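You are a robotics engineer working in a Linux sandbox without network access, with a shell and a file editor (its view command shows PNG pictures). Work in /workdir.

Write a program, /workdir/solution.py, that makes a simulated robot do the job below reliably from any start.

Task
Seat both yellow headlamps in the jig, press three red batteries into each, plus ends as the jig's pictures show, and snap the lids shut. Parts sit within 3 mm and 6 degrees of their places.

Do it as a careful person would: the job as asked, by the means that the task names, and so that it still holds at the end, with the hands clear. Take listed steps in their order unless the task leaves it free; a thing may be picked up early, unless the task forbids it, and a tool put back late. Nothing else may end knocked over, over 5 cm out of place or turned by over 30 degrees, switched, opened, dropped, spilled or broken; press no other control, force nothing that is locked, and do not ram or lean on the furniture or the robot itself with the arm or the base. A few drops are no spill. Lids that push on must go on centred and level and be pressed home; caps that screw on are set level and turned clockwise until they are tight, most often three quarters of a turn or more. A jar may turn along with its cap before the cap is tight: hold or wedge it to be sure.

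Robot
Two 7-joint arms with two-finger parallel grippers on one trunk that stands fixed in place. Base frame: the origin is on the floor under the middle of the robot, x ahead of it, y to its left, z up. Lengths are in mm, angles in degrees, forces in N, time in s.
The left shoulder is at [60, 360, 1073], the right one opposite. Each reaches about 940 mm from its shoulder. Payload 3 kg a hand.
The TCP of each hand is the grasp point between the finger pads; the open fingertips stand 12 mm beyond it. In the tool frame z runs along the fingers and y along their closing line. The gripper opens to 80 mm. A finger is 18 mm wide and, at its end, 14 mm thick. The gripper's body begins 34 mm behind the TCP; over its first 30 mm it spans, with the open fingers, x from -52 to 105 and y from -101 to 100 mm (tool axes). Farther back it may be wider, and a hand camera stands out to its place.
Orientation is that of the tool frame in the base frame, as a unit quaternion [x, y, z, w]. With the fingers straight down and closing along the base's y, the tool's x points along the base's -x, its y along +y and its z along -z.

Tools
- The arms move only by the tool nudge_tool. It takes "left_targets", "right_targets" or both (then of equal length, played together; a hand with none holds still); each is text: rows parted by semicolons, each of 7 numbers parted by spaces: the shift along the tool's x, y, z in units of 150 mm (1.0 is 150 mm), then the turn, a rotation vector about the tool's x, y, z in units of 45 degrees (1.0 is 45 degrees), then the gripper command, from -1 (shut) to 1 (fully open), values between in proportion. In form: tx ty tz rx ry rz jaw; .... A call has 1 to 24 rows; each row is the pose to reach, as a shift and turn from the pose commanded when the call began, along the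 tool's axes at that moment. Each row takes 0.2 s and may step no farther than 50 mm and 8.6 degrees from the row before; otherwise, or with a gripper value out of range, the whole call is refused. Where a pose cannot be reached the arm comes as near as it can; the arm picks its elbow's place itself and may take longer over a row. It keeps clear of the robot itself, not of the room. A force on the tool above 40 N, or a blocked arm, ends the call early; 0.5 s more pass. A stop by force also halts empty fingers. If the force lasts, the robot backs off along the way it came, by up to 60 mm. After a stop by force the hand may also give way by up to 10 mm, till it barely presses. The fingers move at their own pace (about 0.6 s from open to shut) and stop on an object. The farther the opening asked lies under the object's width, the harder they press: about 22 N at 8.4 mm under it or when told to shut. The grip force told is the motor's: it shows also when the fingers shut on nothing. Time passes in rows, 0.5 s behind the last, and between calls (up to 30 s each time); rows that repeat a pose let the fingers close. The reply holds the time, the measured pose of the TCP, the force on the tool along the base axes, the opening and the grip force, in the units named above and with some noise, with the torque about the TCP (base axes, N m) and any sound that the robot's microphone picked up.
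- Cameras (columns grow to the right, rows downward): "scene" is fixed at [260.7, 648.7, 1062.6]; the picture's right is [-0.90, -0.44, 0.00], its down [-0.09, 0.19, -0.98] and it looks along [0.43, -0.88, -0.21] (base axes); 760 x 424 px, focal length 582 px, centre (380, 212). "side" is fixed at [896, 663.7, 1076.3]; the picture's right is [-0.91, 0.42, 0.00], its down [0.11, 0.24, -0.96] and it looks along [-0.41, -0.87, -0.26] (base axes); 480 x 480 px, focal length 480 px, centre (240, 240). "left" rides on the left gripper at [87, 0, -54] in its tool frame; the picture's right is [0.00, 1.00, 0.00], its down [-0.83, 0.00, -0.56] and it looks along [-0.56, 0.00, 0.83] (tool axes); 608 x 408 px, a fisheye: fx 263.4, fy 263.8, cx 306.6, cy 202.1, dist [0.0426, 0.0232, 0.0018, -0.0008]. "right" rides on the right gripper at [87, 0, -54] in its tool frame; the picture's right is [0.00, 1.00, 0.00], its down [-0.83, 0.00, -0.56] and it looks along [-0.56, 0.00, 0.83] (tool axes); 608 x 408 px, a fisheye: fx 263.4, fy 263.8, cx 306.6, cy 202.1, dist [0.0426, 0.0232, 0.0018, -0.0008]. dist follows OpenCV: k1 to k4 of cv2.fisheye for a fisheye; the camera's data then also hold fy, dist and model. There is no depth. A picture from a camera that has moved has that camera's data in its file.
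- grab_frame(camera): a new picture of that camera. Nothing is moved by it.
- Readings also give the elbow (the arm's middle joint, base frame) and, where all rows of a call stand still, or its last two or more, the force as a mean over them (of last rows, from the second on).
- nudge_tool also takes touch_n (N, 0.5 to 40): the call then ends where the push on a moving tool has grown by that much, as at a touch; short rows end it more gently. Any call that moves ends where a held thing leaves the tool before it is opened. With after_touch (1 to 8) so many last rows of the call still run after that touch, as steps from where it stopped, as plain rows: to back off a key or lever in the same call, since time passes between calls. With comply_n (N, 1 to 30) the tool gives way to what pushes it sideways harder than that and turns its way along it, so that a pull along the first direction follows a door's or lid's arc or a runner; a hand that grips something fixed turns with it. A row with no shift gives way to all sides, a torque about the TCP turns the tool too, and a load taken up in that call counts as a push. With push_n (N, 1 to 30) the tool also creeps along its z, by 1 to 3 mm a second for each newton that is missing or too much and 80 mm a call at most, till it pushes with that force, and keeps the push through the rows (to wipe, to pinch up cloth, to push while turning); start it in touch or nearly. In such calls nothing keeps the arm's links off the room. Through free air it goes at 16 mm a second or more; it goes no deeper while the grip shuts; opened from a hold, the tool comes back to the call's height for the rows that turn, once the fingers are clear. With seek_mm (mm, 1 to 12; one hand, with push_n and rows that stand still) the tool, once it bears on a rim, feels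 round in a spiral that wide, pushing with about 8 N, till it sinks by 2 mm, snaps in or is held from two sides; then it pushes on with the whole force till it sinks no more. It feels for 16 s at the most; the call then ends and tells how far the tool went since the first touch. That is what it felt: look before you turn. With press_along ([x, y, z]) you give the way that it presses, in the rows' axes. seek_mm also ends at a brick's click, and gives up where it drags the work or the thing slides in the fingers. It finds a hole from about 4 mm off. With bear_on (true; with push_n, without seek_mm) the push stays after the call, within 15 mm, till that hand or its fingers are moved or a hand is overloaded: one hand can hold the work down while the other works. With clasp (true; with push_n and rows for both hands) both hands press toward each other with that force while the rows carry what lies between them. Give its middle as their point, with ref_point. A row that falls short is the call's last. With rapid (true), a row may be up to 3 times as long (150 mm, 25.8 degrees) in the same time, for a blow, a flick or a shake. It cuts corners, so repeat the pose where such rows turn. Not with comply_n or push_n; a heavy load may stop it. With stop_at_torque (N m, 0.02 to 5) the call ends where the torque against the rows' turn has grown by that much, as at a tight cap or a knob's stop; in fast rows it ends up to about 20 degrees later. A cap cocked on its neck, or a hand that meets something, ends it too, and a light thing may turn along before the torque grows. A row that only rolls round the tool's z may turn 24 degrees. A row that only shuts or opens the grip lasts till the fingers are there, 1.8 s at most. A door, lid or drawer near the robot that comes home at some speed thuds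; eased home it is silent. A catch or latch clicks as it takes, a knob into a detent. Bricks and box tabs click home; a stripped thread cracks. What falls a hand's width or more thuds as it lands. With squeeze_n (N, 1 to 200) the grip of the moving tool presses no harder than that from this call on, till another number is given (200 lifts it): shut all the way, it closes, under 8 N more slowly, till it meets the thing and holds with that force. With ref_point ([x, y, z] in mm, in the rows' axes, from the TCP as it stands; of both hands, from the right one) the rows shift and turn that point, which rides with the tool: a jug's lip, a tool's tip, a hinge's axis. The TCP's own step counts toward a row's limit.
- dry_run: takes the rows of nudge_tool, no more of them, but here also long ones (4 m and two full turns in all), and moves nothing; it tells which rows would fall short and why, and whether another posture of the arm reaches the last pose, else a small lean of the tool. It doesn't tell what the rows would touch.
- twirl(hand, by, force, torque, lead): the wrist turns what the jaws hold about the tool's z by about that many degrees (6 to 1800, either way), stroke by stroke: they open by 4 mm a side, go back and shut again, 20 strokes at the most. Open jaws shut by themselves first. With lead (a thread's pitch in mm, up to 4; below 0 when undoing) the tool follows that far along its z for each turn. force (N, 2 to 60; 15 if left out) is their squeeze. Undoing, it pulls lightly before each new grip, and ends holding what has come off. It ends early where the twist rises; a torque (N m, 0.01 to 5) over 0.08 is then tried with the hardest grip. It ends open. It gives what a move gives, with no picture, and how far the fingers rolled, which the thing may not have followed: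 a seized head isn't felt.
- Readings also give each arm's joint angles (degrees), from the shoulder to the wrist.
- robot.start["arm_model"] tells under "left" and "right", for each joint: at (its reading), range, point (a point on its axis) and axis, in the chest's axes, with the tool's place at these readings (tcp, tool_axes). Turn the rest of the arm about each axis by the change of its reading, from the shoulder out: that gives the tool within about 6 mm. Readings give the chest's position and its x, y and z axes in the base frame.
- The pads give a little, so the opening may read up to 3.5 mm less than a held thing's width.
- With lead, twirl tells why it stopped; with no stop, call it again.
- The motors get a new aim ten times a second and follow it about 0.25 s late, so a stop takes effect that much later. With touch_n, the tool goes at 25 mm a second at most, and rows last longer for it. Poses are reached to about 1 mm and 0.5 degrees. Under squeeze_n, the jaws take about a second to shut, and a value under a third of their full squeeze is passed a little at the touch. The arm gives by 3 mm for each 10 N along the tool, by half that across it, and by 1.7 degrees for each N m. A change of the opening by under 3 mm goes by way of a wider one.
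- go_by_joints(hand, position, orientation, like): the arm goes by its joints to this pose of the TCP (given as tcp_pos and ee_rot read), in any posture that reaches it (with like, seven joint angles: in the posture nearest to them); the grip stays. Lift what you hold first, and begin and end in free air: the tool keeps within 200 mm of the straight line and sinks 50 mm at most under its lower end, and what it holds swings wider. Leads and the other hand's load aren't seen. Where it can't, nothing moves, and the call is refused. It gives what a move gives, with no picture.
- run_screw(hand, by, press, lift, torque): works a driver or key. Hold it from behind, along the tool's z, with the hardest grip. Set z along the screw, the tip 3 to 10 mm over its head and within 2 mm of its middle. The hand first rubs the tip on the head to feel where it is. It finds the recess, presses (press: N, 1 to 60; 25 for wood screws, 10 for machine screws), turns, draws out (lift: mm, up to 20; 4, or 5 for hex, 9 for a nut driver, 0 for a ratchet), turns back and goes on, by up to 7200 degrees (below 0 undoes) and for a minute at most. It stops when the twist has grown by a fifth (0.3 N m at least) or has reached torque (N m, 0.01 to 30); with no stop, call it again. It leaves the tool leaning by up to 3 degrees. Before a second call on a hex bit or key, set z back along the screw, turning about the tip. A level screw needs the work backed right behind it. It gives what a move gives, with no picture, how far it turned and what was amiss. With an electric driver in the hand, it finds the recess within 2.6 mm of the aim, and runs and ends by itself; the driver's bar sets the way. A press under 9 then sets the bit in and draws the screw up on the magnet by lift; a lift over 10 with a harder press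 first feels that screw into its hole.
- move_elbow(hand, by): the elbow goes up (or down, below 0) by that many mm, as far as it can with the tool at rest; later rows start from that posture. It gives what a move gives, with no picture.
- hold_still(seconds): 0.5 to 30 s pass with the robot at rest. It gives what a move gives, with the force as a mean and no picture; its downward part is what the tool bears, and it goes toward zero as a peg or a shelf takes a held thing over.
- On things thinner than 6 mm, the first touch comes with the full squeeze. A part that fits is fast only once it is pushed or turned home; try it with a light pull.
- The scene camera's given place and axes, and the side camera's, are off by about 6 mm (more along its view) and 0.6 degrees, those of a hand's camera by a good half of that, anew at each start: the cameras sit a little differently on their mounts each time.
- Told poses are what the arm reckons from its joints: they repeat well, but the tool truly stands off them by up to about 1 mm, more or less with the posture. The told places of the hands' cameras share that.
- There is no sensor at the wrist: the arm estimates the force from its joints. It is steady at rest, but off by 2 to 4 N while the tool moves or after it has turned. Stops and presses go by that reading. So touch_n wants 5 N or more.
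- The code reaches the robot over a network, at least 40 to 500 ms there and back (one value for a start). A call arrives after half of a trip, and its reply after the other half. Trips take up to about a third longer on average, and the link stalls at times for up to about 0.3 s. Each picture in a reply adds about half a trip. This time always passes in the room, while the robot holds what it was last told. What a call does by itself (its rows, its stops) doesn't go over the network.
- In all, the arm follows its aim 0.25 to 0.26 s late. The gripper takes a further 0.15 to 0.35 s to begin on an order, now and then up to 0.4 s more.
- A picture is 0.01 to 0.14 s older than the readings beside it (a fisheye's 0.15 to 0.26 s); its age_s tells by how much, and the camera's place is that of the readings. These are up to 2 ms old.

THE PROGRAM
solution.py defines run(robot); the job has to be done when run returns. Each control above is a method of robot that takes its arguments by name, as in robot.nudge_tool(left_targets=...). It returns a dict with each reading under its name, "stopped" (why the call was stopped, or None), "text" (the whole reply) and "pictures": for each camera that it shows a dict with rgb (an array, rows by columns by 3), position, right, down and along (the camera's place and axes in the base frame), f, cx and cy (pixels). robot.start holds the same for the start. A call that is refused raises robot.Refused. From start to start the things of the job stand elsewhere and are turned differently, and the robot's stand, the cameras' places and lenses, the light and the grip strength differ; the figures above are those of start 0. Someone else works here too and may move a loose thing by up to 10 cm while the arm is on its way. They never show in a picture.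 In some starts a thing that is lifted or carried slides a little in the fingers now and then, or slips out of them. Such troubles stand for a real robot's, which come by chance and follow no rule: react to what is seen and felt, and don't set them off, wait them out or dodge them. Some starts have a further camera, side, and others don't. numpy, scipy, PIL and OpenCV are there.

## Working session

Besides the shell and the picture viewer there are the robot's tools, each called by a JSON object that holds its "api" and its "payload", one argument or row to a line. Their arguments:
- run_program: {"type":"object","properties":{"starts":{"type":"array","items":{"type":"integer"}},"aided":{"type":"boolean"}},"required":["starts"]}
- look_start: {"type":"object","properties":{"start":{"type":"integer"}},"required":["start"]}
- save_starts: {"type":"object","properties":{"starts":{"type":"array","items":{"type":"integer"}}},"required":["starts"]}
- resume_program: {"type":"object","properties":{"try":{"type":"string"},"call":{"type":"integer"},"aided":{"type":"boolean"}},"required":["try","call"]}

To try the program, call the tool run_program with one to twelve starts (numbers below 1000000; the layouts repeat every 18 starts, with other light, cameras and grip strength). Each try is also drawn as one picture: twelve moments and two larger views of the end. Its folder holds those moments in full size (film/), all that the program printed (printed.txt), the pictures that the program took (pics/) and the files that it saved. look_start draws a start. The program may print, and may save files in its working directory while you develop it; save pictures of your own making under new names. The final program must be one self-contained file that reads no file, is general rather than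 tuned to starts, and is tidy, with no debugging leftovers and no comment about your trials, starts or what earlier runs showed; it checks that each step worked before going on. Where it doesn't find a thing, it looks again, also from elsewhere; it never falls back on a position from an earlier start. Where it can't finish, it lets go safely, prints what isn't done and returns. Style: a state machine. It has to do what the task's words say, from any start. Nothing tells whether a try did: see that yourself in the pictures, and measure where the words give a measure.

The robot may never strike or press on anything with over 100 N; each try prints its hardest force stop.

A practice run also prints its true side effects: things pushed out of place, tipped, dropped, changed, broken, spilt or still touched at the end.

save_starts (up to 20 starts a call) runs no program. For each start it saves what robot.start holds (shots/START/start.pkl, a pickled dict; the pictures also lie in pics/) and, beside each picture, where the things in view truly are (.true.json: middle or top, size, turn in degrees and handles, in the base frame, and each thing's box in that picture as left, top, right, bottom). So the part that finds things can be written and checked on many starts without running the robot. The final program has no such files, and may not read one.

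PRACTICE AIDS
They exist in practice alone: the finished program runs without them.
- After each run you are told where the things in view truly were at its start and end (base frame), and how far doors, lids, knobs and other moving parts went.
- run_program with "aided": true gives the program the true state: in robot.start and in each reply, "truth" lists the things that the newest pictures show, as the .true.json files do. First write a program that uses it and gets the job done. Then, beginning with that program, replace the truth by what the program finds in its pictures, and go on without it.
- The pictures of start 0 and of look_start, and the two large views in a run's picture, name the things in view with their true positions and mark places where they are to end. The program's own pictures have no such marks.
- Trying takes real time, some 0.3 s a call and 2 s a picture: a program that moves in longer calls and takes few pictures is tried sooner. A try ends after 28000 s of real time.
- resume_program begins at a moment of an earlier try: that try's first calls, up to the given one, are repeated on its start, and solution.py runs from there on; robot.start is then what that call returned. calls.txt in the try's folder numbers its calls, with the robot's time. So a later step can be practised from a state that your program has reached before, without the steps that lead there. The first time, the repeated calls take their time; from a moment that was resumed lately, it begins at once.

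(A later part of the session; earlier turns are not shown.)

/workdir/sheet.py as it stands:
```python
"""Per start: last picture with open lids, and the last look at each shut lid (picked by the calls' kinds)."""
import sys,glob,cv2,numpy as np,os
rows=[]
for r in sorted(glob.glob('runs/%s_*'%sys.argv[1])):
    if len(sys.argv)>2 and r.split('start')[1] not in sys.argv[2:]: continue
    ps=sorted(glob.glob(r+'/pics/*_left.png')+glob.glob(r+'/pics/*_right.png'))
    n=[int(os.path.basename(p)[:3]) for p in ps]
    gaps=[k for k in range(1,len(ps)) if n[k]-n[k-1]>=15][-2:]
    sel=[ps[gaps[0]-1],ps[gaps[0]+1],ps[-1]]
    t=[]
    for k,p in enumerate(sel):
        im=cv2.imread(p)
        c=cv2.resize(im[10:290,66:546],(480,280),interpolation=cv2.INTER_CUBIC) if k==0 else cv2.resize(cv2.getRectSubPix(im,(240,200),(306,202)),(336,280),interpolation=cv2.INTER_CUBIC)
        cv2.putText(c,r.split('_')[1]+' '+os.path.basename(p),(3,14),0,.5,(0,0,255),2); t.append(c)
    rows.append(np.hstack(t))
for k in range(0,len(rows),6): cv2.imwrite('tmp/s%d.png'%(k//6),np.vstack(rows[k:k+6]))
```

```bash
cd /workdir && ls runs/039_start234114 runs/039_start234114/film; awk '{$1="";$2="";$3=""; print}' runs/039_start234114/calls.txt | sort | uniq -c; awk '{$1="";$2="";$3=""; print}' runs/039_start306182/calls.txt | sort | uniq -c; for s in 234114 306182; do echo; echo $s; awk '{d=$2-t; t=$2; printf "%s%s:%.1f ", $1, substr($4,1,1)=="n"?"":substr($4,2,1), d}' runs/039_start$s/calls.txt; done; ls runs/039_start234114/pics | head -12; cat runs/039_start234114/pics/$(ls runs/039_start234114/pics | grep json | sed -n 8p) | head -c 600
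```

```text
runs/039_start234114:
calls.txt
film
film.png
pics
printed.txt
solution.py

runs/039_start234114/film:
00_0s.png
01_30s.png
02_61s.png
03_86s.png
04_113s.png
05_151s.png
06_206s.png
07_257s.png
08_348s.png
09_429s.png
10_536s.png
11_647s.png
      5    go_by_joints
     53    grab_frame
    211    nudge_tool
     11    go_by_joints
     71    grab_frame
    271    nudge_tool

234114
1r:0.2 2r:0.8 3:3.1 4o:1.6 5:3.3 6r:0.4 7:2.6 8o:2.3 9:3.4 10r:0.4 11:12.2 12r:0.5 13:5.9 14:2.6 15r:0.5 16:7.2 17r:0.5 18:1.9 19:2.0 20:2.3 21:2.0 22:5.1 23:2.6 24r:0.5 25:2.1 26:2.6 27:1.9 28:2.2 29:3.8 30o:2.8 31:2.6 32r:0.5 33:4.1 34r:0.4 35:2.0 36:1.7 37:2.5 38:1.9 39:5.2 40:1.1 41r:0.5 42:2.3 43:3.0 44:2.0 45:2.1 46:1.8 47r:0.5 48:4.8 49r:0.4 50:3.3 51r:0.4 52:2.0 53:1.9 54:2.1 55:1.9 56:3.9 57r:0.5 58:2.0 59:2.8 60:1.9 61:2.1 62:2.1 63r:0.4 64:4.9 65r:0.4 66:4.2 67r:0.5 68:1.9 69:2.0 70:1.7 71:2.0 72:5.2 73r:0.4 74:2.0 75:2.5 76:1.5 77:2.2 78:6.0 79r:0.4 80:3.7 81r:0.4 82:1.9 83:1.9 84:2.0 85:2.0 86:4.9 87r:0.4 88:2.3 89:2.2 90:1.8 91:2.2 92:1.9 93r:0.4 94:3.0 95:1.7 96:3.1 97:2.2 98:1.7 99r:0.5 100:5.0 101o:2.8 102:5.2 103:2.1 104r:0.4 105:3.3 106r:0.5 107:2.0 108:1.9 109:2.1 110:1.9 111:3.0 112r:0.4 113:2.2 114:2.3 115:1.8 116:2.1 117:1.8 118r:0.4 119:3.2 120:1.9 121:3.1 122:2.1 123:1.8 124r:0.5 125:34.3 126r:0.5 127:5.6 128r:0.4 129:2.0 130:1.9 131:2.1 132:1.9 133:2.3 134r:0.4 135:2.2 136:2.2 137:2.2 138:2.1 139:1.8 140r:0.4 141:2.6 142:1.7 143:3.2 144:2.1 145:1.8 146r:0.5 147:6.4 148:2.2 149r:0.4 150:2.6 151r:0.4 152:1.9 153:1.9 154:2.0 155:1.9 156:2.8 157r:0.4 158:2.1 159:2.3 160:2.0 161:2.1 162:3.2 163r:0.5 164:4.1 165:1.8 166:3.1 167:2.2 168:3.4 169r:0.5 170:5.4 171r:0.4 172:5.9 173:1.5 174r:0.5 175:1.8 176:1.9 177:2.5 178:2.1 179:5.1 180r:0.4 181:2.2 182:2.3 183:2.0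 184:2.2 185:1.7 186r:0.5 187:3.1 188:1.7 189:3.2 190:2.1 191:1.9 192r:0.5 193:4.7 194r:0.6 195:4.7 196r:0.5 197:1.8 198:2.0 199:1.9 200:1.9 201:3.4 202r:0.5 203:2.2 204:2.1 205:1.9 206:2.1 207:3.2 208r:0.4 209:4.3 210:1.7 211:3.2 212:2.1 213:3.3 214r:0.5 215:6.6 216:3.3 217:3.2 218:2.4 219:3.2 220:1.8 221:2.8 222:2.3 223:3.2 224:2.0 225:2.7 226:2.4 227:3.1 228:1.9 229:2.6 230:2.7 231:2.5 232:1.8 233:2.1 234:3.4 235r:0.5 236:3.4 237:1.8 238:4.7 239:2.1 240:3.2 241r:0.5 242:3.6 243:3.2 244:2.4 245:3.1 246:2.1 247:2.7 248:2.4 249:3.1 250:2.0 251:2.6 252:2.3 253:3.2 254:1.9 255:2.9 256:2.4 257:2.6 258:2.0 259:2.1 260:3.7 261r:0.4 262:3.5 263:1.8 264:4.8 265:2.2 266:3.1 267r:0.4 268:3.5 269o:2.2 
306182
1r:0.1 2r:0.4 3o:2.7 4:3.0 5r:0.2 6:2.4 7o:1.8 8:3.2 9r:0.1 10:9.7 11r:0.1 12:2.3 13r:0.1 14:2.2 15r:0.2 16:3.4 17o:2.1 18:3.7 19r:0.1 20:2.2 21r:0.2 22:2.4 23o:2.0 24:3.6 25r:0.1 26:3.0 27o:2.0 28:4.9 29:1.9 30r:0.2 31:4.0 32r:0.2 33:1.5 34:1.7 35:1.7 36:1.7 37:5.1 38:1.0 39r:0.2 40:1.6 41:2.6 42:1.7 43:1.8 44:2.3 45r:0.2 46:4.4 47r:0.2 48:1.5 49:1.5 50:2.0 51:1.6 52:2.9 53r:0.2 54:1.8 55:2.5 56:1.7 57:1.9 58:1.5 59r:0.2 60:3.8 61r:0.3 62:3.6 63r:0.2 64:1.5 65:1.5 66:2.2 67:1.6 68:4.7 69r:0.2 70:1.8 71:2.3 72:1.6 73:1.9 74:1.8 75r:0.1 76:6.3 77o:2.4 78:3.1 79r:0.2 80:4.0 81r:0.1 82:1.6 83:1.7 84:1.7 85:1.8 86:1.8 87r:0.2 88:1.9 89:2.1 90:1.5 91:1.9 92:2.7 93r:0.2 94:3.8 95:1.5 96:2.8 97:1.9 98:3.2 99r:0.1 100:6.2 101r:0.2 102:2.5 103r:0.2 104:1.6 105:1.6 106:1.7 107:1.7 108:4.9 109:1.3 110r:0.2 111:1.6 112:2.4 113:1.6 114:2.0 115:5.5 116:3.9 117r:0.2 118:2.8 119r:0.2 120:1.5 121:1.7 122:2.1 123:1.7 124:1.7 125r:0.2 126:1.9 127:1.8 128:1.7 129:1.9 130:1.5 131r:0.2 132:2.4 133:1.5 134:2.9 135:1.8 136:1.6 137r:0.1 138:6.8 139:1.8 140r:0.2 141:2.7 142r:0.2 143:1.5 144:1.5 145:1.7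 146:1.7 147:4.9 148:3.1 149r:0.2 150:1.8 151:2.1 152:1.5 153:1.9 154:1.6 155r:0.2 156:2.2 157:1.5 158:2.9 159:1.9 160:1.5 161r:0.2 162:5.0 163o:2.4 164:3.6 165r:0.2 166:2.9 167r:0.1 168:1.6 169:1.5 170:1.7 171:1.7 172:4.7 173r:0.4 174:1.8 175:1.9 176:1.7 177:1.8 178:1.5 179r:0.2 180:2.2 181:1.5 182:2.9 183:1.9 184:1.4 185r:0.2 186:4.2 187o:2.5 188:3.9 189r:0.2 190:5.3 191r:0.2 192:1.4 193:2.2 194:1.1 195:2.8 196:1.6 197:5.0 198:3.1 199r:0.2 200:2.9 201r:0.2 202:2.6 203r:0.2 204:1.5 205:1.4 206:1.5 207:1.7 208:2.6 209r:0.2 210:1.5 211:2.3 212:1.7 213:1.9 214:4.0 215r:0.2 216:2.9 217r:0.2 218:1.5 219:1.7 220:1.6 221:1.7 222:3.1 223r:0.2 224:1.7 225:1.9 226:1.8 227:1.9 228:1.5 229r:0.2 230:2.9 231:1.5 232:2.9 233:1.9 234:1.6 235r:0.1 236:3.4 237r:0.2 238:5.2 239:1.1 240r:0.1 241:5.4 242:2.4 243:2.1 244:1.1 245:3.4 246:1.7 247:1.9 248r:0.2 249:3.6 250r:0.2 251:5.2 252:2.0 253r:0.2 254:1.5 255:2.1 256:1.0 257:3.8 258:1.7 259:5.0 260:1.8 261r:0.2 262:5.4 263:1.9 264r:0.2 265:1.4 266:2.1 267:1.1 268:1.9 269:1.7 270:4.9 271:1.9 272r:0.2 273:1.9 274r:0.2 275:1.6 276:1.9 277:1.7 278:1.6 279:5.1 280:3.3 281r:0.1 282:1.8 283:2.1 284:1.7 285:1.9 286:3.0 287r:0.1 288:4.4 289:1.4 290:2.9 291:1.9 292:3.2 293r:0.1 294:3.5 295o:1.8 296:5.0 297:2.2 298:2.8 299:2.2 300:2.8 301:1.7 302:2.4 303:2.0 304:2.9 305:1.7 306:2.4 307:2.1 308:2.9 309:1.5 310:2.6 311:2.0 312:2.3 313:1.5 314:2.0 315:3.3 316r:0.3 317:3.0 318:1.5 319:4.6 320:1.8 321:3.0 322r:0.2 323:3.2 324o:1.9 325:5.1 326:1.9 327:2.8 328:2.1 329:2.9 330:1.6 331:2.5 332:2.3 333:2.8 334:1.7 335:2.5 336:2.1 337:2.8 338:1.8 339:2.3 340:2.1 341:2.3 342:1.5 343:1.8 344:3.2 345r:0.1 346:3.1 347:1.5 348:4.5 349:1.9 350:2.9 351r:0.3 352:3.1 353o:1.8 000_left.json
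000_left.png
000_right.json
000_right.png
000_scene.json
000_scene.png
000_side.json
000_side.png
001_left.json
001_left.png
002_right.json
002_right.png
{"position": [639.1, -77.1, 921.0], "right": [-0.8665, 0.4993, 0.0031], "down": [0.4144, 0.7159, 0.562], "along": [0.2783, 0.4882, -0.8271], "f": 263.4, "cx": 306.6, "cy": 202.1, "fy": 263.8, "dist": [0.0426, 0.0232, 0.0018, -0.0008], "model": "fisheye", "age_s": 0.224}
```

```bash
cd /workdir && cmp solution.py final_v6.py && echo same && python sheet.py 039 && ls tmp/s*.png && ls runs/039* | head -30
```

```text
same
tmp/s0.png
tmp/s1.png
runs/039_start198359:
calls.txt
film
film.png
pics
printed.txt
solution.py

runs/039_start216075:
calls.txt
film
film.png
pics
printed.txt
solution.py

runs/039_start234114:
calls.txt
film
film.png
pics
printed.txt
solution.py

runs/039_start252133:
calls.txt
film
film.png
pics
printed.txt
```

View /workdir/tmp/s0.png

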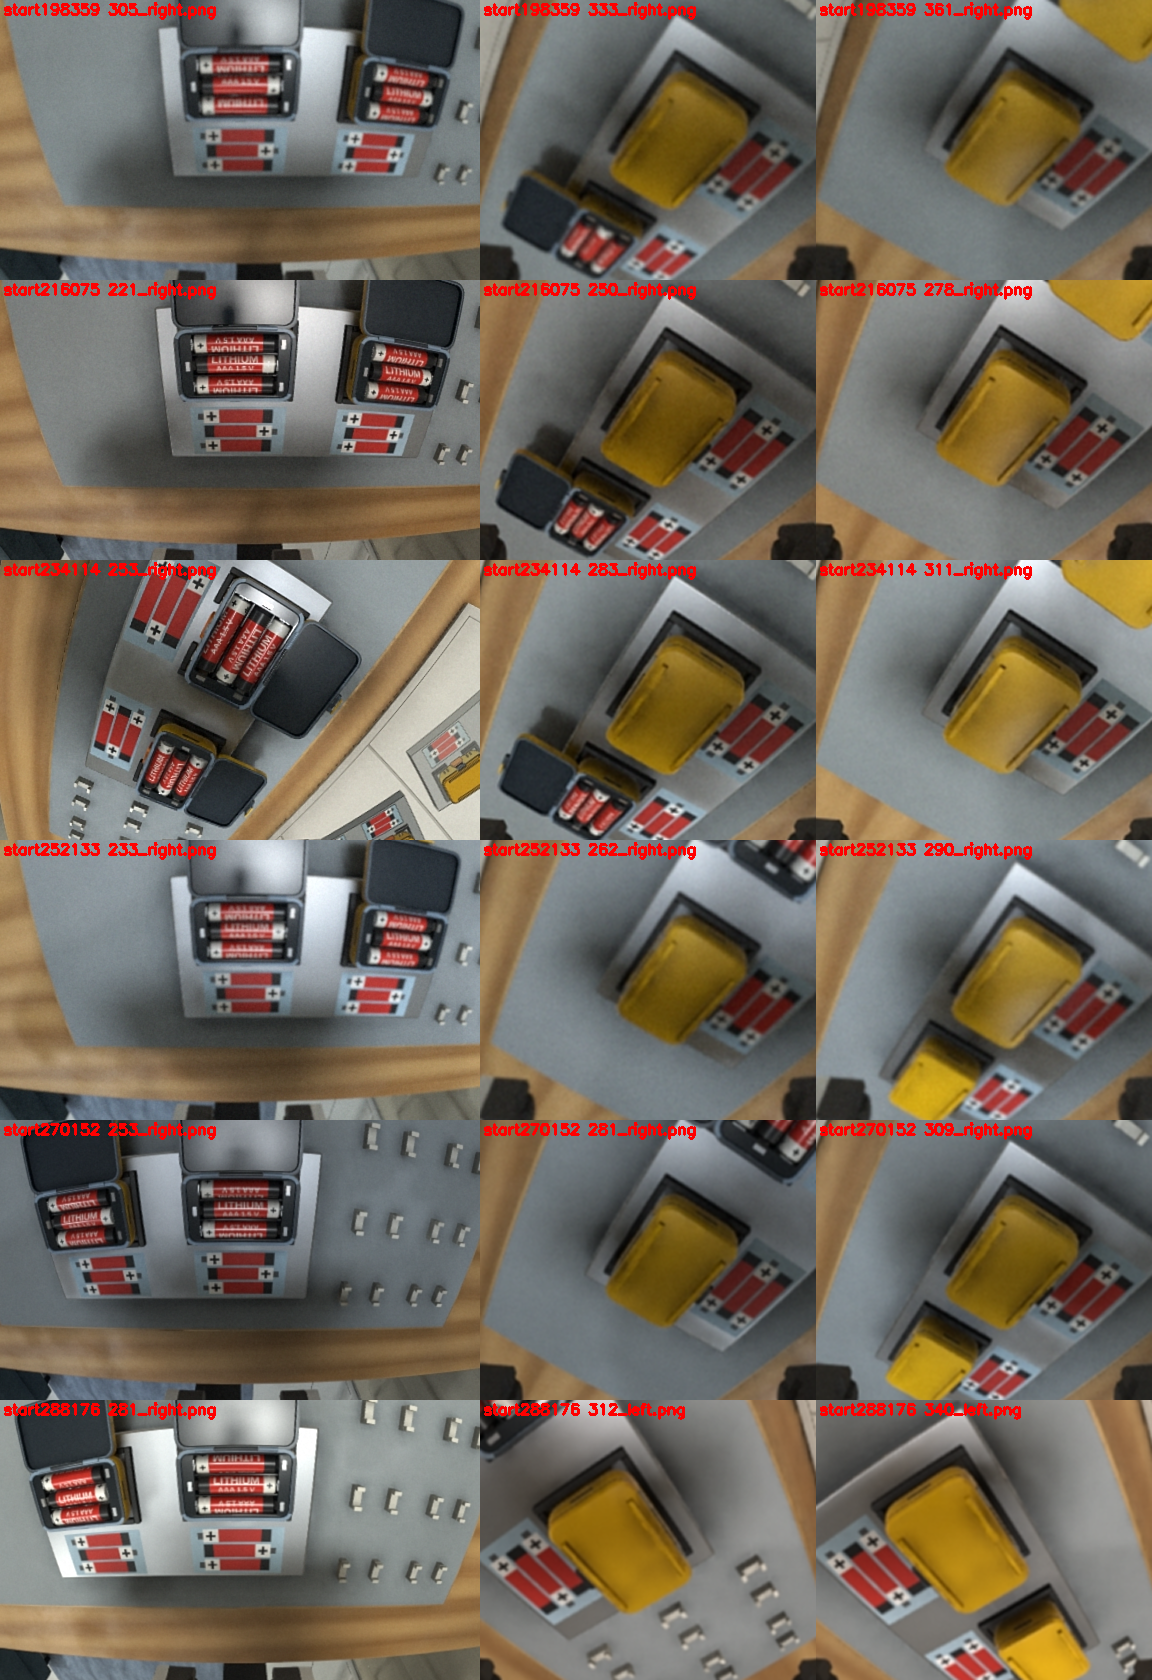

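View /workdir/tmp/s1.png

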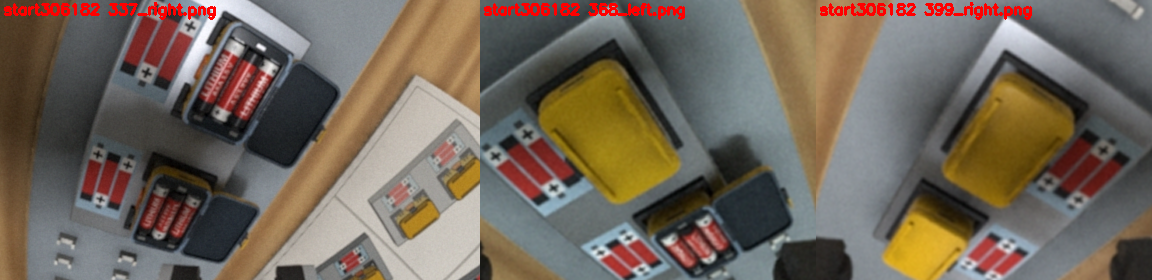

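```bash
cd /workdir && cat sheet.py; cat solution.py | wc -l; cat runs/039_start234114/printed.txt; cat runs/039_start306182/printed.txt
```

```text
"""Per start: last picture with open lids, and the last look at each shut lid (picked by the calls' kinds)."""
import sys,glob,cv2,numpy as np,os
rows=[]
for r in sorted(glob.glob('runs/%s_*'%sys.argv[1])):
    if len(sys.argv)>2 and r.split('start')[1] not in sys.argv[2:]: continue
    ps=sorted(glob.glob(r+'/pics/*_left.png')+glob.glob(r+'/pics/*_right.png'))
    n=[int(os.path.basename(p)[:3]) for p in ps]
    gaps=[k for k in range(1,len(ps)) if n[k]-n[k-1]>=15][-2:]
    sel=[ps[gaps[0]-1],ps[gaps[0]+1],ps[-1]]
    t=[]
    for k,p in enumerate(sel):
        im=cv2.imread(p)
        c=cv2.resize(im[10:290,66:546],(480,280),interpolation=cv2.INTER_CUBIC) if k==0 else cv2.resize(cv2.getRectSubPix(im,(240,200),(306,202)),(336,280),interpolation=cv2.INTER_CUBIC)
        cv2.putText(c,r.split('_')[1]+' '+os.path.basename(p),(3,14),0,.5,(0,0,255),2); t.append(c)
    rows.append(np.hstack(t))
for k in range(0,len(rows),6): cv2.imwrite('tmp/s%d.png'%(k//6),np.vstack(rows[k:k+6]))
1909
A battery is moved to a handier spot.
A headlamp is seated.
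A headlamp is seated.
A battery is moved to a handier spot.
A battery is pressed in.
A battery is pressed in.
A battery is pressed in.
A battery is pressed in.
A battery is pressed in.
A battery is pressed in.
A lid is snapped shut.
A lid is snapped shut.
Both headlamps are loaded and shut.
A battery is moved to a handier spot.
A headlamp is seated.
A headlamp is seated.
A battery is pressed in.
A battery is moved to a handier spot.
A battery is pressed in.
A battery is pressed in.
A battery is pressed in.
Drawing a battery clear of its neighbours.
A battery is no longer where it was seen.
A battery is moved to a handier spot.
A battery is pressed in.
Drawing a battery clear of its neighbours.
A battery is no longer where it was seen.
Drawing a battery clear of its neighbours.
Drawing a battery clear of its neighbours.
A battery is pressed in.
A lid is snapped shut.
A lid is snapped shut.
Both headlamps are loaded and shut.
```

```bash
cd /workdir && cat hook.py; cat build.py; grep -h "stopped" runs/*/log.txt | grep -v "as much as was asked" | cut -c1-220 | sort | uniq -c | sort -rn | head -30
```

```text
# ---- dev hook
import sys; sys.path.insert(0,'/workdir')
import devhook
devhook.install(globals())
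import sys,glob
parts=''.join(open(f).read() for f in sorted(glob.glob('/workdir/src/[a-e]_*.py')))
open('/workdir/sol.py','w').write(parts)
if len(sys.argv)>1:
    open('/workdir/solution.py','w').write(parts+(open(sys.argv[1]).read() if sys.argv[1]!='final' else ''))
      3   !! Setback('the right arm was stopped on its way: stopped in row 3 (right hand): the arm was blocked; the commanded pose is now the measured one')
      3   !! Setback('the right arm was stopped on its way: stopped in row 2 (right hand): the arm was blocked (forearm on something outside); the commanded pose is now the measured one')
      2   !! Setback('the right arm was stopped on its way: stopped in row 2 (right hand): the arm was blocked; the commanded pose is now the measured one')
      1   !! Setback('the right arm was stopped on its way: stopped in row 3 (right hand): the arm was blocked (forearm on something outside); the commanded pose is now the measured one')
      1   !! Setback('the right arm was stopped on its way: stopped in row 15 (right hand): the arm was blocked; the commanded pose is now the measured one')
      1   !! Setback('the right arm was stopped on its way: stopped in row 14 (right hand): the force on the tool passed its limit at 40 N (the readings are from after the stop); the commanded pose is now the measured one')
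      1      seek ["left joints allow a turn about the tool's z of: [90.0, -300.0]", 'the left tool went since the first touch: [-5.0, 0.5, -5.4]', 'stopped in row 3 (left hand): it sank and bears again, or is held from two side
      1      seek ["left joints allow a turn about the tool's z of: [260.0, -110.0]", 'the left tool went since the first touch: [-0.4, 1.0, -2.3]', 'stopped in row 3 (left hand): it sank and bears again, or is held from two sid
      1      seek ["left joints allow a turn about the tool's z of: [260.0, -100.0]", 'the left tool went since the first touch: [-2.0, 1.5, -1.8]', 'stopped in row 3 (left hand): it sank and bears again, or is held from two sid
      1      #80 t=147 l [733.7  71.9 788.1] yaw 0 lean 1 f [0.9 2.2 1. ] w 65.5 e251 stopped in row 3 (left hand): it sank and bears again, or is held from two sides; the comm 
      1      #57 t=124 l [734.   69.9 790.6] yaw -180 lean 18 f [-0.6 -0.9  1.8] w 65.1 e280 stopped in row 3 (left hand): it sank and bears again, or is held from two sides; the comm 
      1      #28 t=50 l [733.2 -27.5 787.9] yaw 1 lean 1 f [-3.6  1.  -0.3] w 65.5 e211 stopped in row 3 (left hand): it sank and bears again, or is held from two sides; the comm 
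      1      #167 t=310 r [ 453.4 -410.8 1016.4] yaw 0 lean 0 f [-0.2  3.4 -1.1] w 52.5 stopped in row 3 (right hand): the arm was blocked; the commanded pose is now the measured 
      1      #166 t=309 r [ 461.9 -389.4 1007.5] yaw 1 lean 1 f [ 1.   2.6 -0.7] w 52.5 stopped in row 2 (right hand): the arm was blocked; the commanded pose is now the measured 
      1      #165 t=308 r [ 463.9 -385.7 1007. ] yaw 1 lean 1 f [ 0.6  3.5 -1.8] w 52.5 stopped in row 3 (right hand): the arm was blocked; the commanded pose is now the measured 
      1      #164 t=307 r [ 478.1 -352.1  994.7] yaw 1 lean 2 f [-0.3  2.6 -1.6] w 52.5 stopped in row 3 (right hand): the arm was blocked (forearm on something outside); the com 
      1      #163 t=305 r [ 485.7 -331.4  988.3] yaw 1 lean 3 f [-0.2  2.5 -0.3] w 52.5 stopped in row 2 (right hand): the arm was blocked (forearm on something outside); the com 
      1      #162 t=303 r [ 495.8 -311.6  983.7] yaw 1 lean 3 f [-0.3  1.7  0. ] w 52.5 stopped in row 2 (right hand): the arm was blocked (forearm on something outside); the com 
      1      #161 t=301 r [ 502.4 -296.9  980.9] yaw 1 lean 4 f [-0.9  2.2 -1.3] w 52.5 stopped in row 2 (right hand): the arm was blocked (forearm on something outside); the com 
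      1      #160 t=300 r [ 504.2 -296.7  981.2] yaw 1 lean 4 f [ 0.5  2.1 -0.3] w 52.5 stopped in row 14 (right hand): the force on the tool passed its limit at 40 N (the readin 
      1      #136 t=254 r [ 457.7 -406.6 1013.8] yaw 0 lean 0 f [ 0.   0.4 -1.7] w 52.5 stopped in row 2 (right hand): the arm was blocked; the commanded pose is now the measured 
      1      #135 t=252 r [ 460.3 -402.2 1012.5] yaw 0 lean 1 f [ 0.6  0.1 -1.4] w 52.5 stopped in row 3 (right hand): the arm was blocked; the commanded pose is now the measured 
      1      #134 t=251 r [ 474.3 -377.2 1002.7] yaw 0 lean 1 f [ 1.6 -0.7 -2. ] w 52.5 stopped in row 15 (right hand): the arm was blocked; the commanded pose is now the measure 
```

```bash
cd /workdir && cat src/d_arm.py
```

```text
# ---------------------------------------------------------------------------- arms

REST_JOINTS = [0, -25, 0, 145, 0, 60, 0]


class Setback(Exception):
    """A step did not come out as intended."""


class Stall(Setback):
    """An arm did not get through a move."""


class Blocked(Setback):
    """No free way leads to a pose."""


class Arm:
    """One arm with its gripper and hand camera.  Every move starts from the measured pose."""

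    def __init__(self, robot, name):
        self.robot, self.name = robot, name
        model = robot.start["arm_model"][name]
        chest = Pose(robot.start["chest position"], np.array(robot.start["chest axes"], float).T)
        roll_sense = -np.sign(np.dot(model["axis"][6], model["tool_axes"][2]))
        self.reach = Reach(chest @ model["point"][0], np.sort(roll_sense * np.array(model["range"][6])))
        self.read(robot.start)
        self.jaw = self.width
        self.mount_error = np.zeros(3)
        self.load = []                      # boxes of the held thing, in the tool frame

    def read(self, reply):
        self.reply = reply
        self.tool = Pose(reply[f"{self.name}_tcp_pos"], Rotation.from_quat(reply[f"{self.name}_ee_rot"]).as_matrix())
        self.width = reply[f"{self.name}_gripper_width"]
        self.force = np.array(reply[f"{self.name}_ft_force"], float)

    def play(self, poses, jaw=None, **options):
        """Run through poses, one row each; tells why the robot stopped, or None."""
        self.jaw = self.jaw if jaw is None else jaw
        while poses:
            here, rows = self.tool.inverse(), []
            for pose in poses[:21]:
                step = here @ pose
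                row = np.r_[step.p / 150, turn_vector(step.R) / 45, np.clip(self.jaw / 40 - 1, -1, 1)]
                rows.append(" ".join(f"{value:.5f}" for value in row))
            goal, poses = poses[len(rows) - 1], poses[len(rows):]
            self.read(self.robot.nudge_tool(**{f"{self.name}_targets": "; ".join(rows)}, **options))
            if self.reply["stopped"]:
                return self.reply["stopped"]
            short = norm(goal.p - self.tool.p) > 3 or norm(turn_vector(goal.R.T @ self.tool.R)) > 2
            if short and "out of reach" in self.reply["text"]:
                raise Stall(f"the {self.name} arm fell short of its goal")
        return None

    def move(self, corners, jaw=None, step=45.0):
        """Go through free air by way of some corner poses, with a short rest at each."""
        poses = []
        for start, goal in zip([self.tool] + corners, corners):
            poses += self.reach.line(start, goal, step) + [goal]
        stopped = self.play(poses + corners[-1:], jaw)
        if stopped:
            raise Stall(f"the {self.name} arm was stopped on its way")

    def feel(self, goal, force=7.0, step=4.0):
        """Go slowly to a pose; tells whether a touch ended the move."""
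        return bool(self.play(self.reach.line(self.tool, goal, step), touch_n=force))

    def fold(self):
        """Go to the rest pose by the joints, which brings the elbow back over the shoulder."""
        rest = self.reach.rest
        self.read(self.robot.go_by_joints(hand=self.name, position=rest.p.tolist(), like=REST_JOINTS,
                                          orientation=Rotation.from_matrix(rest.R).as_quat().tolist()))
        if self.reply["stopped"]:
            raise Stall(f"the {self.name} arm was stopped on its way to rest")

    def set_jaw(self, opening, **options):
        self.play([self.tool] * 3, opening, **options)

    def rise(self, height, direction=Z, step=12.0):
        self.move([self.tool.shifted(height * direction)], step=step)

    def body(self, opening=None):
        """Boxes of the hand and its load, for the jaws as they are and as they will be."""
        widths = (self.width, self.width if opening is None else opening)
        return np.vstack([hand_boxes(max(widths), min(widths)), *self.load])

    def picture(self):
        return self.robot.grab_frame(camera=self.name)["pictures"][self.name]

    def view(self, picture=None):
        return View(picture or self.picture(), self.tool.p, self.mount_error, finger_boxes(self.width))

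    def holds(self, width):
        """Whether the jaws have stopped on something this wide; the pads give a little."""
        return width - 3.5 < self.width < width + 1.5

    def calibrate(self, picture):
        """Find the camera's true place from a picture of the open fingers; tells whether that worked."""
        error, support = measure_mount(picture, self.tool.p, self.width)
        if support > 0.6:
            self.mount_error = error
        return support > 0.6
```

```bash
cd /workdir && sed -n 1,420p src/e_job.py
```

```text
# ---------------------------------------------------------------------------- the job

POCKETS, SLOTS = (0, 1), (0, 1, 2)
MOST_STEPS, MOST_SETBACKS, MOST_SEARCHES = 400, 30, 8
SLIDES = {"lamp": np.r_[2.5, 0.7, 2.5, 3, 6, 1],        # how far a held thing may shift and turn, in its own axes
          "battery": np.r_[0.3, 2, 1.5, 0, 1.5, 1]}
SEARCH_SPOTS = ((-90, 0), (-90, -230), (60, -250), (-90, 250), (50, 220), (60, 0))      # round the jig's foot
POCKET_TRIES = ((0, 0), (-1.2, 0), (1.2, 0), (0, 1.8), (0, -1.8), (-2.3, 0), (2.3, 0))   # round a lamp's target
LID_PRESS_ANGLE = 32.0                      # from here on a lid is pressed shut from above


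class State(enum.Enum):
    """Each value names the method of Job that runs the state and returns the next one."""
    LOCATE = "locate"
    SEARCH = "search"
    CHECK_JIG = "check_jig"
    CHOOSE = "choose"
    LOOK = "look"
    AIM = "aim"
    TOW = "tow"
    GRASP = "grasp"
    CARRY = "carry"
    SET_DOWN = "set_down"
    SEAT_LAMP = "seat_lamp"
    CHECK_LAMP = "check_lamp"
    LAY_BATTERY = "lay_battery"
    PRESS_BATTERY = "press_battery"
    INSPECT = "inspect"
    SWING_LID = "swing_lid"
    SNAP_LID = "snap_lid"
    CHECK_LID = "check_lid"
    RECOVER = "recover"
    GIVE_UP = "give_up"
    FINISH = "finish"


@dataclass
class Seat:
    """A lamp that sits in a pocket of the jig."""
    pose: Pose
    lid: float = 180.0
    laid: set = field(default_factory=set)      # slots in which a battery lies the right way round
    pressed: set = field(default_factory=set)   # those of them where it was then pressed home
    inspected: bool = True
    doubts: int = 0                             # views in a row that did not show what should be there
    closing: bool = False                       # work on the lid has begun
    latched: bool = False                       # the lid has clicked or come fully home
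    shut: bool = False                          # and has been seen to stay down

    def boxes(self):
        return carried(self.pose, lamp_boxes(self.lid))


class Job:
    """The state machine, with what is known about the bench."""

    def __init__(self, robot):
        self.robot = robot
        self.arms = {name: Arm(robot, name) for name in ("left", "right")}
        self.arm = self.bench = self.polarity = None
        self.loose, self.seats = [], {}
        self.thing = self.step = self.pocket = self.last_view = None
        self.setbacks, self.searches, self.stalled, self.jig_in_doubt = 0, 0, False, False

    def run(self):
        """Step from state to state; a setback leads to RECOVER, and too many of them to GIVE_UP."""
        state, endings = State.LOCATE, (State.GIVE_UP, State.FINISH)
        for steps in itertools.count():
            if state not in endings and (steps > MOST_STEPS or self.setbacks > MOST_SETBACKS):
                state = State.GIVE_UP
            try:
                state = getattr(self, state.value)()
            except (Setback, self.robot.Refused) as setback:
                print(f"Setback in {state.name}: {setback}")
                self.setbacks, self.stalled = self.setbacks + 1, isinstance(setback, Stall)
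                state = None if state in endings else State.RECOVER
            if state is None:
                break
        print("Not done: " + "; ".join(self.undone()) if self.undone() else "Both headlamps are loaded and shut.")

    def undone(self):
        """What is left of the job, in words."""
        items = []
        for pocket, side in zip(POCKETS, ("right", "left")):
            seat = self.seats.get(pocket)
            if not seat:
                items.append(f"no headlamp is seated, loaded and shut in the {side} pocket")
            elif len(seat.pressed) < len(SLOTS):
                items.append(f"the {side} headlamp has only {len(seat.pressed)} of its 3 batteries and is open")
            elif not seat.shut:
                items.append(f"the {side} headlamp is loaded but its lid is not shut")
        return items

    # ------------------------------------------------------------------------ moving and seeing

    def planner(self, ignore=None, room=2.5):
        rows = [self.bench.boxes()] + [thing.boxes() for thing in self.loose if thing is not ignore]
        rows += [seat.boxes()[:2 if seat is ignore else None] for seat in self.seats.values()]
        return Planner({name: arm.reach for name, arm in self.arms.items()}, self.bench, np.vstack(rows), room)

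    def travel(self, goal, jaw=None):
        """Take the working arm to a pose by a free way."""
        corners = self.arm.reach.route(self.arm.tool, goal, self.arm.body(jaw), self.planner().roomy)
        if corners is None:
            raise Blocked(f"the {self.arm.name} arm has no free way")
        self.arm.move(corners, jaw)

    def park(self):
        """Draw the working arm back: out of the things' way in a line, then by its joints."""
        arm = self.arm
        if norm(arm.tool.p - arm.reach.rest.p) > 20:
            way = arm.reach.line(arm.tool, arm.reach.rest)
            if arm.tool.p[2] < arm.reach.rest.p[2] - 60 or norm(arm.tool.p - arm.reach.rest.p) > 250:
                self.travel(way[(len(way) - 1) // 2])
            arm.fold()

    def use(self, hand):
        """Make one arm the working one, after the other has drawn back."""
        for self.arm in self.arms.values():
            if self.arm.name != hand:
                self.park()
        self.arm = self.arms[hand]

    def handy(self, point):
        """The hand for work at a point: the one at work, unless the other is clearly nearer."""
        return min(self.arms.values(), key=lambda arm: norm(point - arm.reach.shoulder) - 130 * (arm is self.arm)).name

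    def remoteness(self, point):
        return min(norm(point - arm.reach.shoulder) for arm in self.arms.values())

    def look_at(self, hand, point, distance, sight=-Z, near=None, jaw=80.0):
        """A view of a point, from a pose that is handy to `near` or to where the hand is."""
        self.use(hand)
        body, planner = self.arm.body(jaw), self.planner()
        for tool in itertools.islice(planner.lookouts(hand, near or self.arm.tool, point, distance, body, sight), 6):
            corners = self.arm.reach.route(self.arm.tool, tool, body, planner.roomy)
            if corners:
                self.arm.move(corners, jaw)
                return self.arm.view()
        raise Blocked(f"the {hand} camera cannot be brought to its mark")

    def notice(self, view, kind, farthest):
        """Bring the loose things of a kind up to date with a view.  On a seated lamp, only steep views count."""
        eye, planner = view.camera.p, self.planner()
        if kind == "lamp":
            found = [pose for pose in find_lamps(view, self.bench, farthest) if not self.in_pocket(pose, eye)]
        else:
            found = [pose for pose in find_batteries(view, self.bench, farthest) if not self.in_slot(pose, eye)]
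        found = [pose for pose in found if not self.bench.over_lamp(pose.p) or angle_between(eye - pose.p, Z) < 35]
        known = [thing for thing in self.loose if thing.kind == kind]
        outdated = [thing for thing in known if norm(thing.middle() - eye) < min(0.85 * farthest, 1.3 * thing.seen_from)
                    and view.shows(thing.middle()) and planner.in_sight(eye, thing.middle() + 4 * Z)]
        self.loose = [thing for thing in self.loose if thing not in outdated]
        for pose in found:
            fresh = Thing(kind, pose, norm(pose.p - eye))
            twin = min(known, key=fresh.mismatch, default=None)
            if twin and fresh.mismatch(twin) < 1:
                known.remove(twin)
                if twin in outdated or fresh.seen_from < twin.seen_from:
                    twin.pose, twin.seen_from = fresh.pose, fresh.seen_from
                fresh = twin
            if fresh not in self.loose:
                self.loose.append(fresh)

    def in_pocket(self, pose, eye):
        """Whether a lamp seen from `eye` is a seated one; one view tells its direction better than its distance."""
        return any(norm(np.cross(unit(pose.p - eye), seat.pose.p - eye)) < 18 for seat in self.seats.values())

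    def in_slot(self, pose, eye):
        """Whether a battery seen from `eye` is one that lies in its slot."""
        slots = [self.target((pocket, slot)) for pocket, seat in self.seats.items() for slot in seat.laid]
        rays = [(slot.inverse() @ eye, slot.inverse() @ pose.p) for slot in slots]
        return any(np.all(np.abs(a + (b - a) * (1 - a[2]) / (b[2] - a[2])) < (12, 4, 2)) for a, b in rays)

    def target(self, place):
        """Where a lamp or battery belongs for a place, which is (pocket,) or (pocket, slot)."""
        if len(place) == 1:
            return self.bench.pocket(place[0])
        lamp = self.seats[place[0]].pose if place[0] in self.seats else self.bench.pocket(place[0])
        return slot_pose(lamp, place[1], self.polarity[place])

    def places(self, kind):
        """The places that still wait for a thing of this kind."""
        if kind == "lamp":
            return [(pocket,) for pocket in POCKETS if pocket not in self.seats]
        taken = {(pocket, slot) for pocket, seat in self.seats.items() for slot in seat.laid}
        return [place for place in itertools.product(POCKETS, SLOTS) if place not in taken]

    def ready(self, kind):
        """Those of them that may be filled now.  The middle slot comes first: its battery guides the other two in."""
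        places = self.places(kind)
        return [place for place in places if kind == "lamp" or place[1] == 1 or (place[0], 1) not in places]

    def missing(self, kind):
        """How many things of a kind have yet to be found."""
        return len(self.places(kind)) - sum(thing.kind == kind for thing in self.loose)

    def measure_jig(self, view, expected, spread):
        """The jig stands loose on its board, so it is measured anew where a view shows its pictures.
        Their rows look alike, so a large shift is believed only from a view of them all."""
        pose, support = jig_outline(self.polarity).track(view, expected, np.r_[spread, spread, 0, 0, 0, spread / 3])
        if support > (0.35 if norm(pose.p - expected.p) < 4 else 0.75):
            self.bench.jig = pose

    def measure_seat(self, view, pocket):
        """A seated lamp has a little play, so it is measured anew before each step."""
        pose, support = OPEN_LAMP.track(view, self.bench.pocket(pocket), np.r_[1.5, 1.5, 0.3, 0.3, 0.3, 1.5])
        seat = self.seats[pocket]
        if support < 0.32:
            seat.doubts += 1
            if seat.doubts > 3 and not self.arm.load:
                del self.seats[pocket]
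                self.bench.occupied.remove(pocket)
            raise Setback("the headlamp is not seen in its pocket")
        seat.pose = level(np.r_[pose.p[:2], self.bench.pocket(pocket).p[2]], pose.yaw())

    def shows_battery(self, view, place):
        """Whether a slot holds a battery that points as the jig's picture does."""
        target = self.target(place)
        pose, support = BATTERY.track(view, target.shifted(1.5 * Z), np.r_[1.5, 0.7, 1.5, 0, 5, 1.5])
        in_place = np.all(np.abs(target.inverse() @ pose.p) < (5, 3.5, 7))
        return in_place and support > 0.5 and plus_ahead(view, pose) > 0.2

    # ------------------------------------------------------------------------ finding things

    def locate(self):
        """Calibrate the cameras, find the jig, its pictures, the leaflet and the parts, and look behind the jig."""
        views = []
        for arm in self.arms.values():
            picture = arm.picture()
            if not arm.calibrate(picture):
                raise Setback(f"the {arm.name} camera does not make out its fingers")
            views.append(arm.view(picture))
        jig = find_jig(views[0]) or find_jig(views[1])
        if not jig:
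            raise Setback("the jig is not seen")
        self.bench = Bench(jig)
        self.bench.leaflet = find_leaflet(views, self.bench.table)
        close = [self.look_at(hand, jig @ (-20, 0, 0), 190, jig.R @ (0.3, side, -1))
                 for hand, side in (("left", -0.4), ("right", 0.4))]
        sightings = [(view, pose) for view in close if (pose := find_jig(view, jig))]
        if not sightings:
            raise Setback("the jig is not seen from close by")
        *middle, yaw = np.mean([np.r_[pose.p, pose.yaw()] for _, pose in sightings], axis=0)
        self.bench = Bench(level(middle, yaw))
        self.bench.leaflet = find_leaflet(views + close, self.bench.table)
        if not self.bench.leaflet:
            raise Setback("the leaflet is not seen")
        self.polarity = read_polarity(sightings)
        for view in views + close:
            self.notice(view, "lamp", 560)
            self.notice(view, "battery", 520)
        self.notice(self.look_at(self.arm.name, self.bench.table @ (85, 0, BOARD_HEIGHT), 220), "battery", 330)
        return State.SEARCH if max(map(self.missing, ("lamp", "battery"))) > 0 else State.CHOOSE

    def search(self):
        """Look over the bench until everything that is still needed has been seen; each round looks differently."""
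        self.searches += 1
        if self.searches > MOST_SEARCHES:
            return State.GIVE_UP
        sight = line_of_sight(self.searches, 0.4)
        spots = [self.bench.table @ (x, y, 0) for x, y in SEARCH_SPOTS]
        for spot in sorted(spots, key=lambda spot: norm(spot - self.arm.tool.p)):
            kinds = [kind for kind in ("lamp", "battery") if self.missing(kind) > 0]
            if not kinds:
                break
            with contextlib.suppress(Blocked):
                view = self.look_at(self.handy(spot), spot, 260, sight)
                for kind in kinds:
                    self.notice(view, kind, 450)
        return State.CHOOSE

    def check_jig(self):
        """After a setback near the jig, see whether it still stands where it did."""
        before, self.jig_in_doubt = self.bench.jig, False
        view = self.look_at(self.handy(before.p), before @ (PICTURE_X, 0, 0), 220, line_of_sight(self.setbacks, 0.25))
        found = find_jig(view, before)
        if found:
            self.measure_jig(view, Pose(np.r_[found.p[:2], before.p[2]], found.R), 2)
            for seat in self.seats.values():
                seat.pose = self.bench.jig @ before.inverse() @ seat.pose
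        return State.CHOOSE

    def choose(self):
        """Lamps first, then batteries, then lids; batteries that the open lids would hem in are moved early.
        The remoter lid comes first: the hand needs the room over the other lamp to get at it."""
        self.thing = self.step = None
        if self.jig_in_doubt:
            return State.CHECK_JIG
        for self.pocket, seat in self.seats.items():
            if not seat.inspected:
                return State.CHECK_LID if seat.closing else State.INSPECT
            if seat.laid - seat.pressed:
                return State.PRESS_BATTERY
        if self.places("lamp"):
            due = [thing for thing in self.loose if thing.kind == "lamp"
                   or thing.setbacks < 3 + len(self.seats) and self.bench.under_lids(thing.pose.p)]
        elif self.places("battery"):
            due = [thing for thing in self.loose if thing.kind == "battery"]
        else:
            for self.pocket, seat in sorted(self.seats.items(), key=lambda item: -self.remoteness(item[1].pose.p)):
                if not seat.shut:
                    return State.SWING_LID if seat.lid > LID_PRESS_ANGLE + 15 else State.SNAP_LID
            return State.FINISH
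        if not due:
            return State.SEARCH
        self.thing = min(due, key=self.urgency)
        return State.LOOK

    def urgency(self, thing):
        """Sorts batteries before lamps, then the untroubled, those that lie on a lamp, and the near ones first."""
        return (thing.kind == "lamp", thing.setbacks, not self.bench.over_lamp(thing.pose.p),
                norm(thing.middle() - self.arm.tool.p))

    def plan(self, thing):
        """The next step for a thing: to its place if possible, else to a handier spot, else a tow.
        After a setback, grips with more room are preferred."""
        planner = self.planner(ignore=thing, room=2.5 + 2 * (thing.setbacks % 3))
        picks = planner.picks(thing, self.arms)
        if not any(map(easy, picks)) and (thing.setbacks % 2 or all(grip.cost >= 18 for _, _, grip in picks)):
            tow = None if self.bench.over_lamp(thing.pose.p) else planner.tow(thing)
            if tow or not picks:
                return tow
        picks = [(cost + 2 * (hand != self.arm.name), hand, grip) for cost, hand, grip in picks]
        picks.sort(key=lambda pick: pick[0])
        places, best = self.ready(thing.kind), None
        if thing.kind == "lamp" or not self.places("lamp"):
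            transfers = [planner.direct(thing, picks, self.target(place), place) for place in places]
            best = min(filter(None, transfers), key=lambda transfer: transfer.cost, default=None)
        if best is None:
            best = self.stage(thing, picks[:120])
        return best

    def stage(self, thing, picks):
        """A transfer to a free spot on the bench from which the thing can go on to a place."""
        lamps = [other.pose for other in self.loose if other.kind == "lamp" and other is not thing]
        keep_free = np.vstack([carried(self.bench.pocket(pocket), lamp_boxes()) for pocket in POCKETS]
                              + [box((-35, 70), (-75, 75), (-40, 10), lamp) for lamp in lamps])
        targets = [(self.target(place), place) for place in self.ready(thing.kind)]
        return self.planner(ignore=thing).staged(thing, picks, targets, keep_free)

    def look(self):
        """See the chosen thing and its neighbours from above, and plan the step."""
        thing, mark = self.thing, self.thing.middle()
        draft = self.plan(thing)
        hand, near = (draft.hand, draft.start()) if draft else (self.handy(mark), None)
        distance = 200 if thing.kind == "lamp" else 160
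        self.last_view = self.look_at(hand, mark, distance, line_of_sight(thing.setbacks), near)
        thing.seen_from = math.inf
        if self.places("lamp"):
            self.notice(self.last_view, "lamp", 330)
        self.notice(self.last_view, "battery", 300)
        if thing not in self.loose or thing.seen_from == math.inf:
            print(f"A {thing.kind} is no longer where it was seen.")
            self.loose = [other for other in self.loose if other is not thing]
            return State.CHOOSE
        if norm((thing.middle() - mark)[:2]) > 20:
            return State.LOOK
        self.settle(thing, [self.last_view])
        self.step = self.plan(thing)
        if not self.step:
            raise Setback(f"no arm can get at the {thing.kind}")
        return State.AIM

    def settle(self, thing, views):
        """A thing that seems to lie flat is fitted again at the height of the surface under it."""
        pose = thing.pose
        height, tilt = self.bench.floor(pose.p) + thing.rest_height(), angle_between(pose.R[:, 2], Z)
        if tilt < 12 and pose.p[2] < height + min(2.5, 4 - tilt / 4) and not self.bench.over_lamp(pose.p):
            flat = level(np.r_[pose.p[:2], height], pose.yaw())
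            thing.pose, _ = thing.outline().refine(views, flat, np.r_[5, 5, 0, 0, 0, 8], reaches=(5, 3, 2))

    def aim(self):
        """Hover over the thing, measure it from this second place too, and plan again."""
        thing, step = self.thing, self.step
        self.use(step.hand)
        self.travel(step.start().shifted(HOVER * step.up()), step.opening())
        views = [self.arm.view(), self.last_view]
        pose, support = triangulate(thing.outline(), views, thing.pose)
        if support.min() < 0.3 or support.max() < 0.42:
            raise Setback(f"the {thing.kind} is not where it was a moment ago")
        thing.pose = pose if thing.kind == "lamp" else Pose(pose.p, upright(pose.R[:, 0]))
        self.settle(thing, views)
        if not self.planner(ignore=thing).confirms(step):
            self.step = self.plan(thing)
            if not self.step:
                raise Setback(f"no arm can get at the {thing.kind}")
            self.use(self.step.hand)
        self.travel(self.step.start().shifted(HOVER / 2 * self.step.up()), self.step.opening())
        return State.TOW if isinstance(self.step, Tow) else State.GRASP

    # ------------------------------------------------------------------------ handling things

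    def tow(self):
        """Draw the thing into the open under the shut fingertips."""
        arm, step = self.arm, self.step
        print(f"Drawing a {step.thing.kind} clear of its neighbours.")
        if not arm.feel(step.start().shifted(-7 * Z)) or arm.tool.p[2] > step.start().p[2] + 3:
            raise Setback(f"the fingertips did not come down on the {step.thing.kind}")
        pressed = arm.tool.shifted(-1.8 * Z)
        arm.play([pressed] * 2)
        arm.play(arm.reach.line(pressed, pressed.shifted(step.stroke), 3.0), touch_n=14)
        arm.rise(HOVER)
        step.thing.pose = step.target
        return State.LOOK

    def grasp(self):
        """Come down round the thing, shut the jaws, check their width and lift."""
        arm, step = self.arm, self.step
        arm.feel(step.start())
        if norm(arm.tool.p - step.start().p) > 2.2:
            raise Setback(f"the fingers met something on their way to the {step.thing.kind}")
        arm.set_jaw(0, squeeze_n=200)
        if not arm.holds(step.grip.width):
            raise Setback(f"the jaws closed to {arm.width:.0f} mm on the {step.thing.kind}")
        self.loose.remove(step.thing)
        arm.load = [step.thing.boxes(step.grip.held.inverse())]
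        arm.rise(HOVER, step.up())
```

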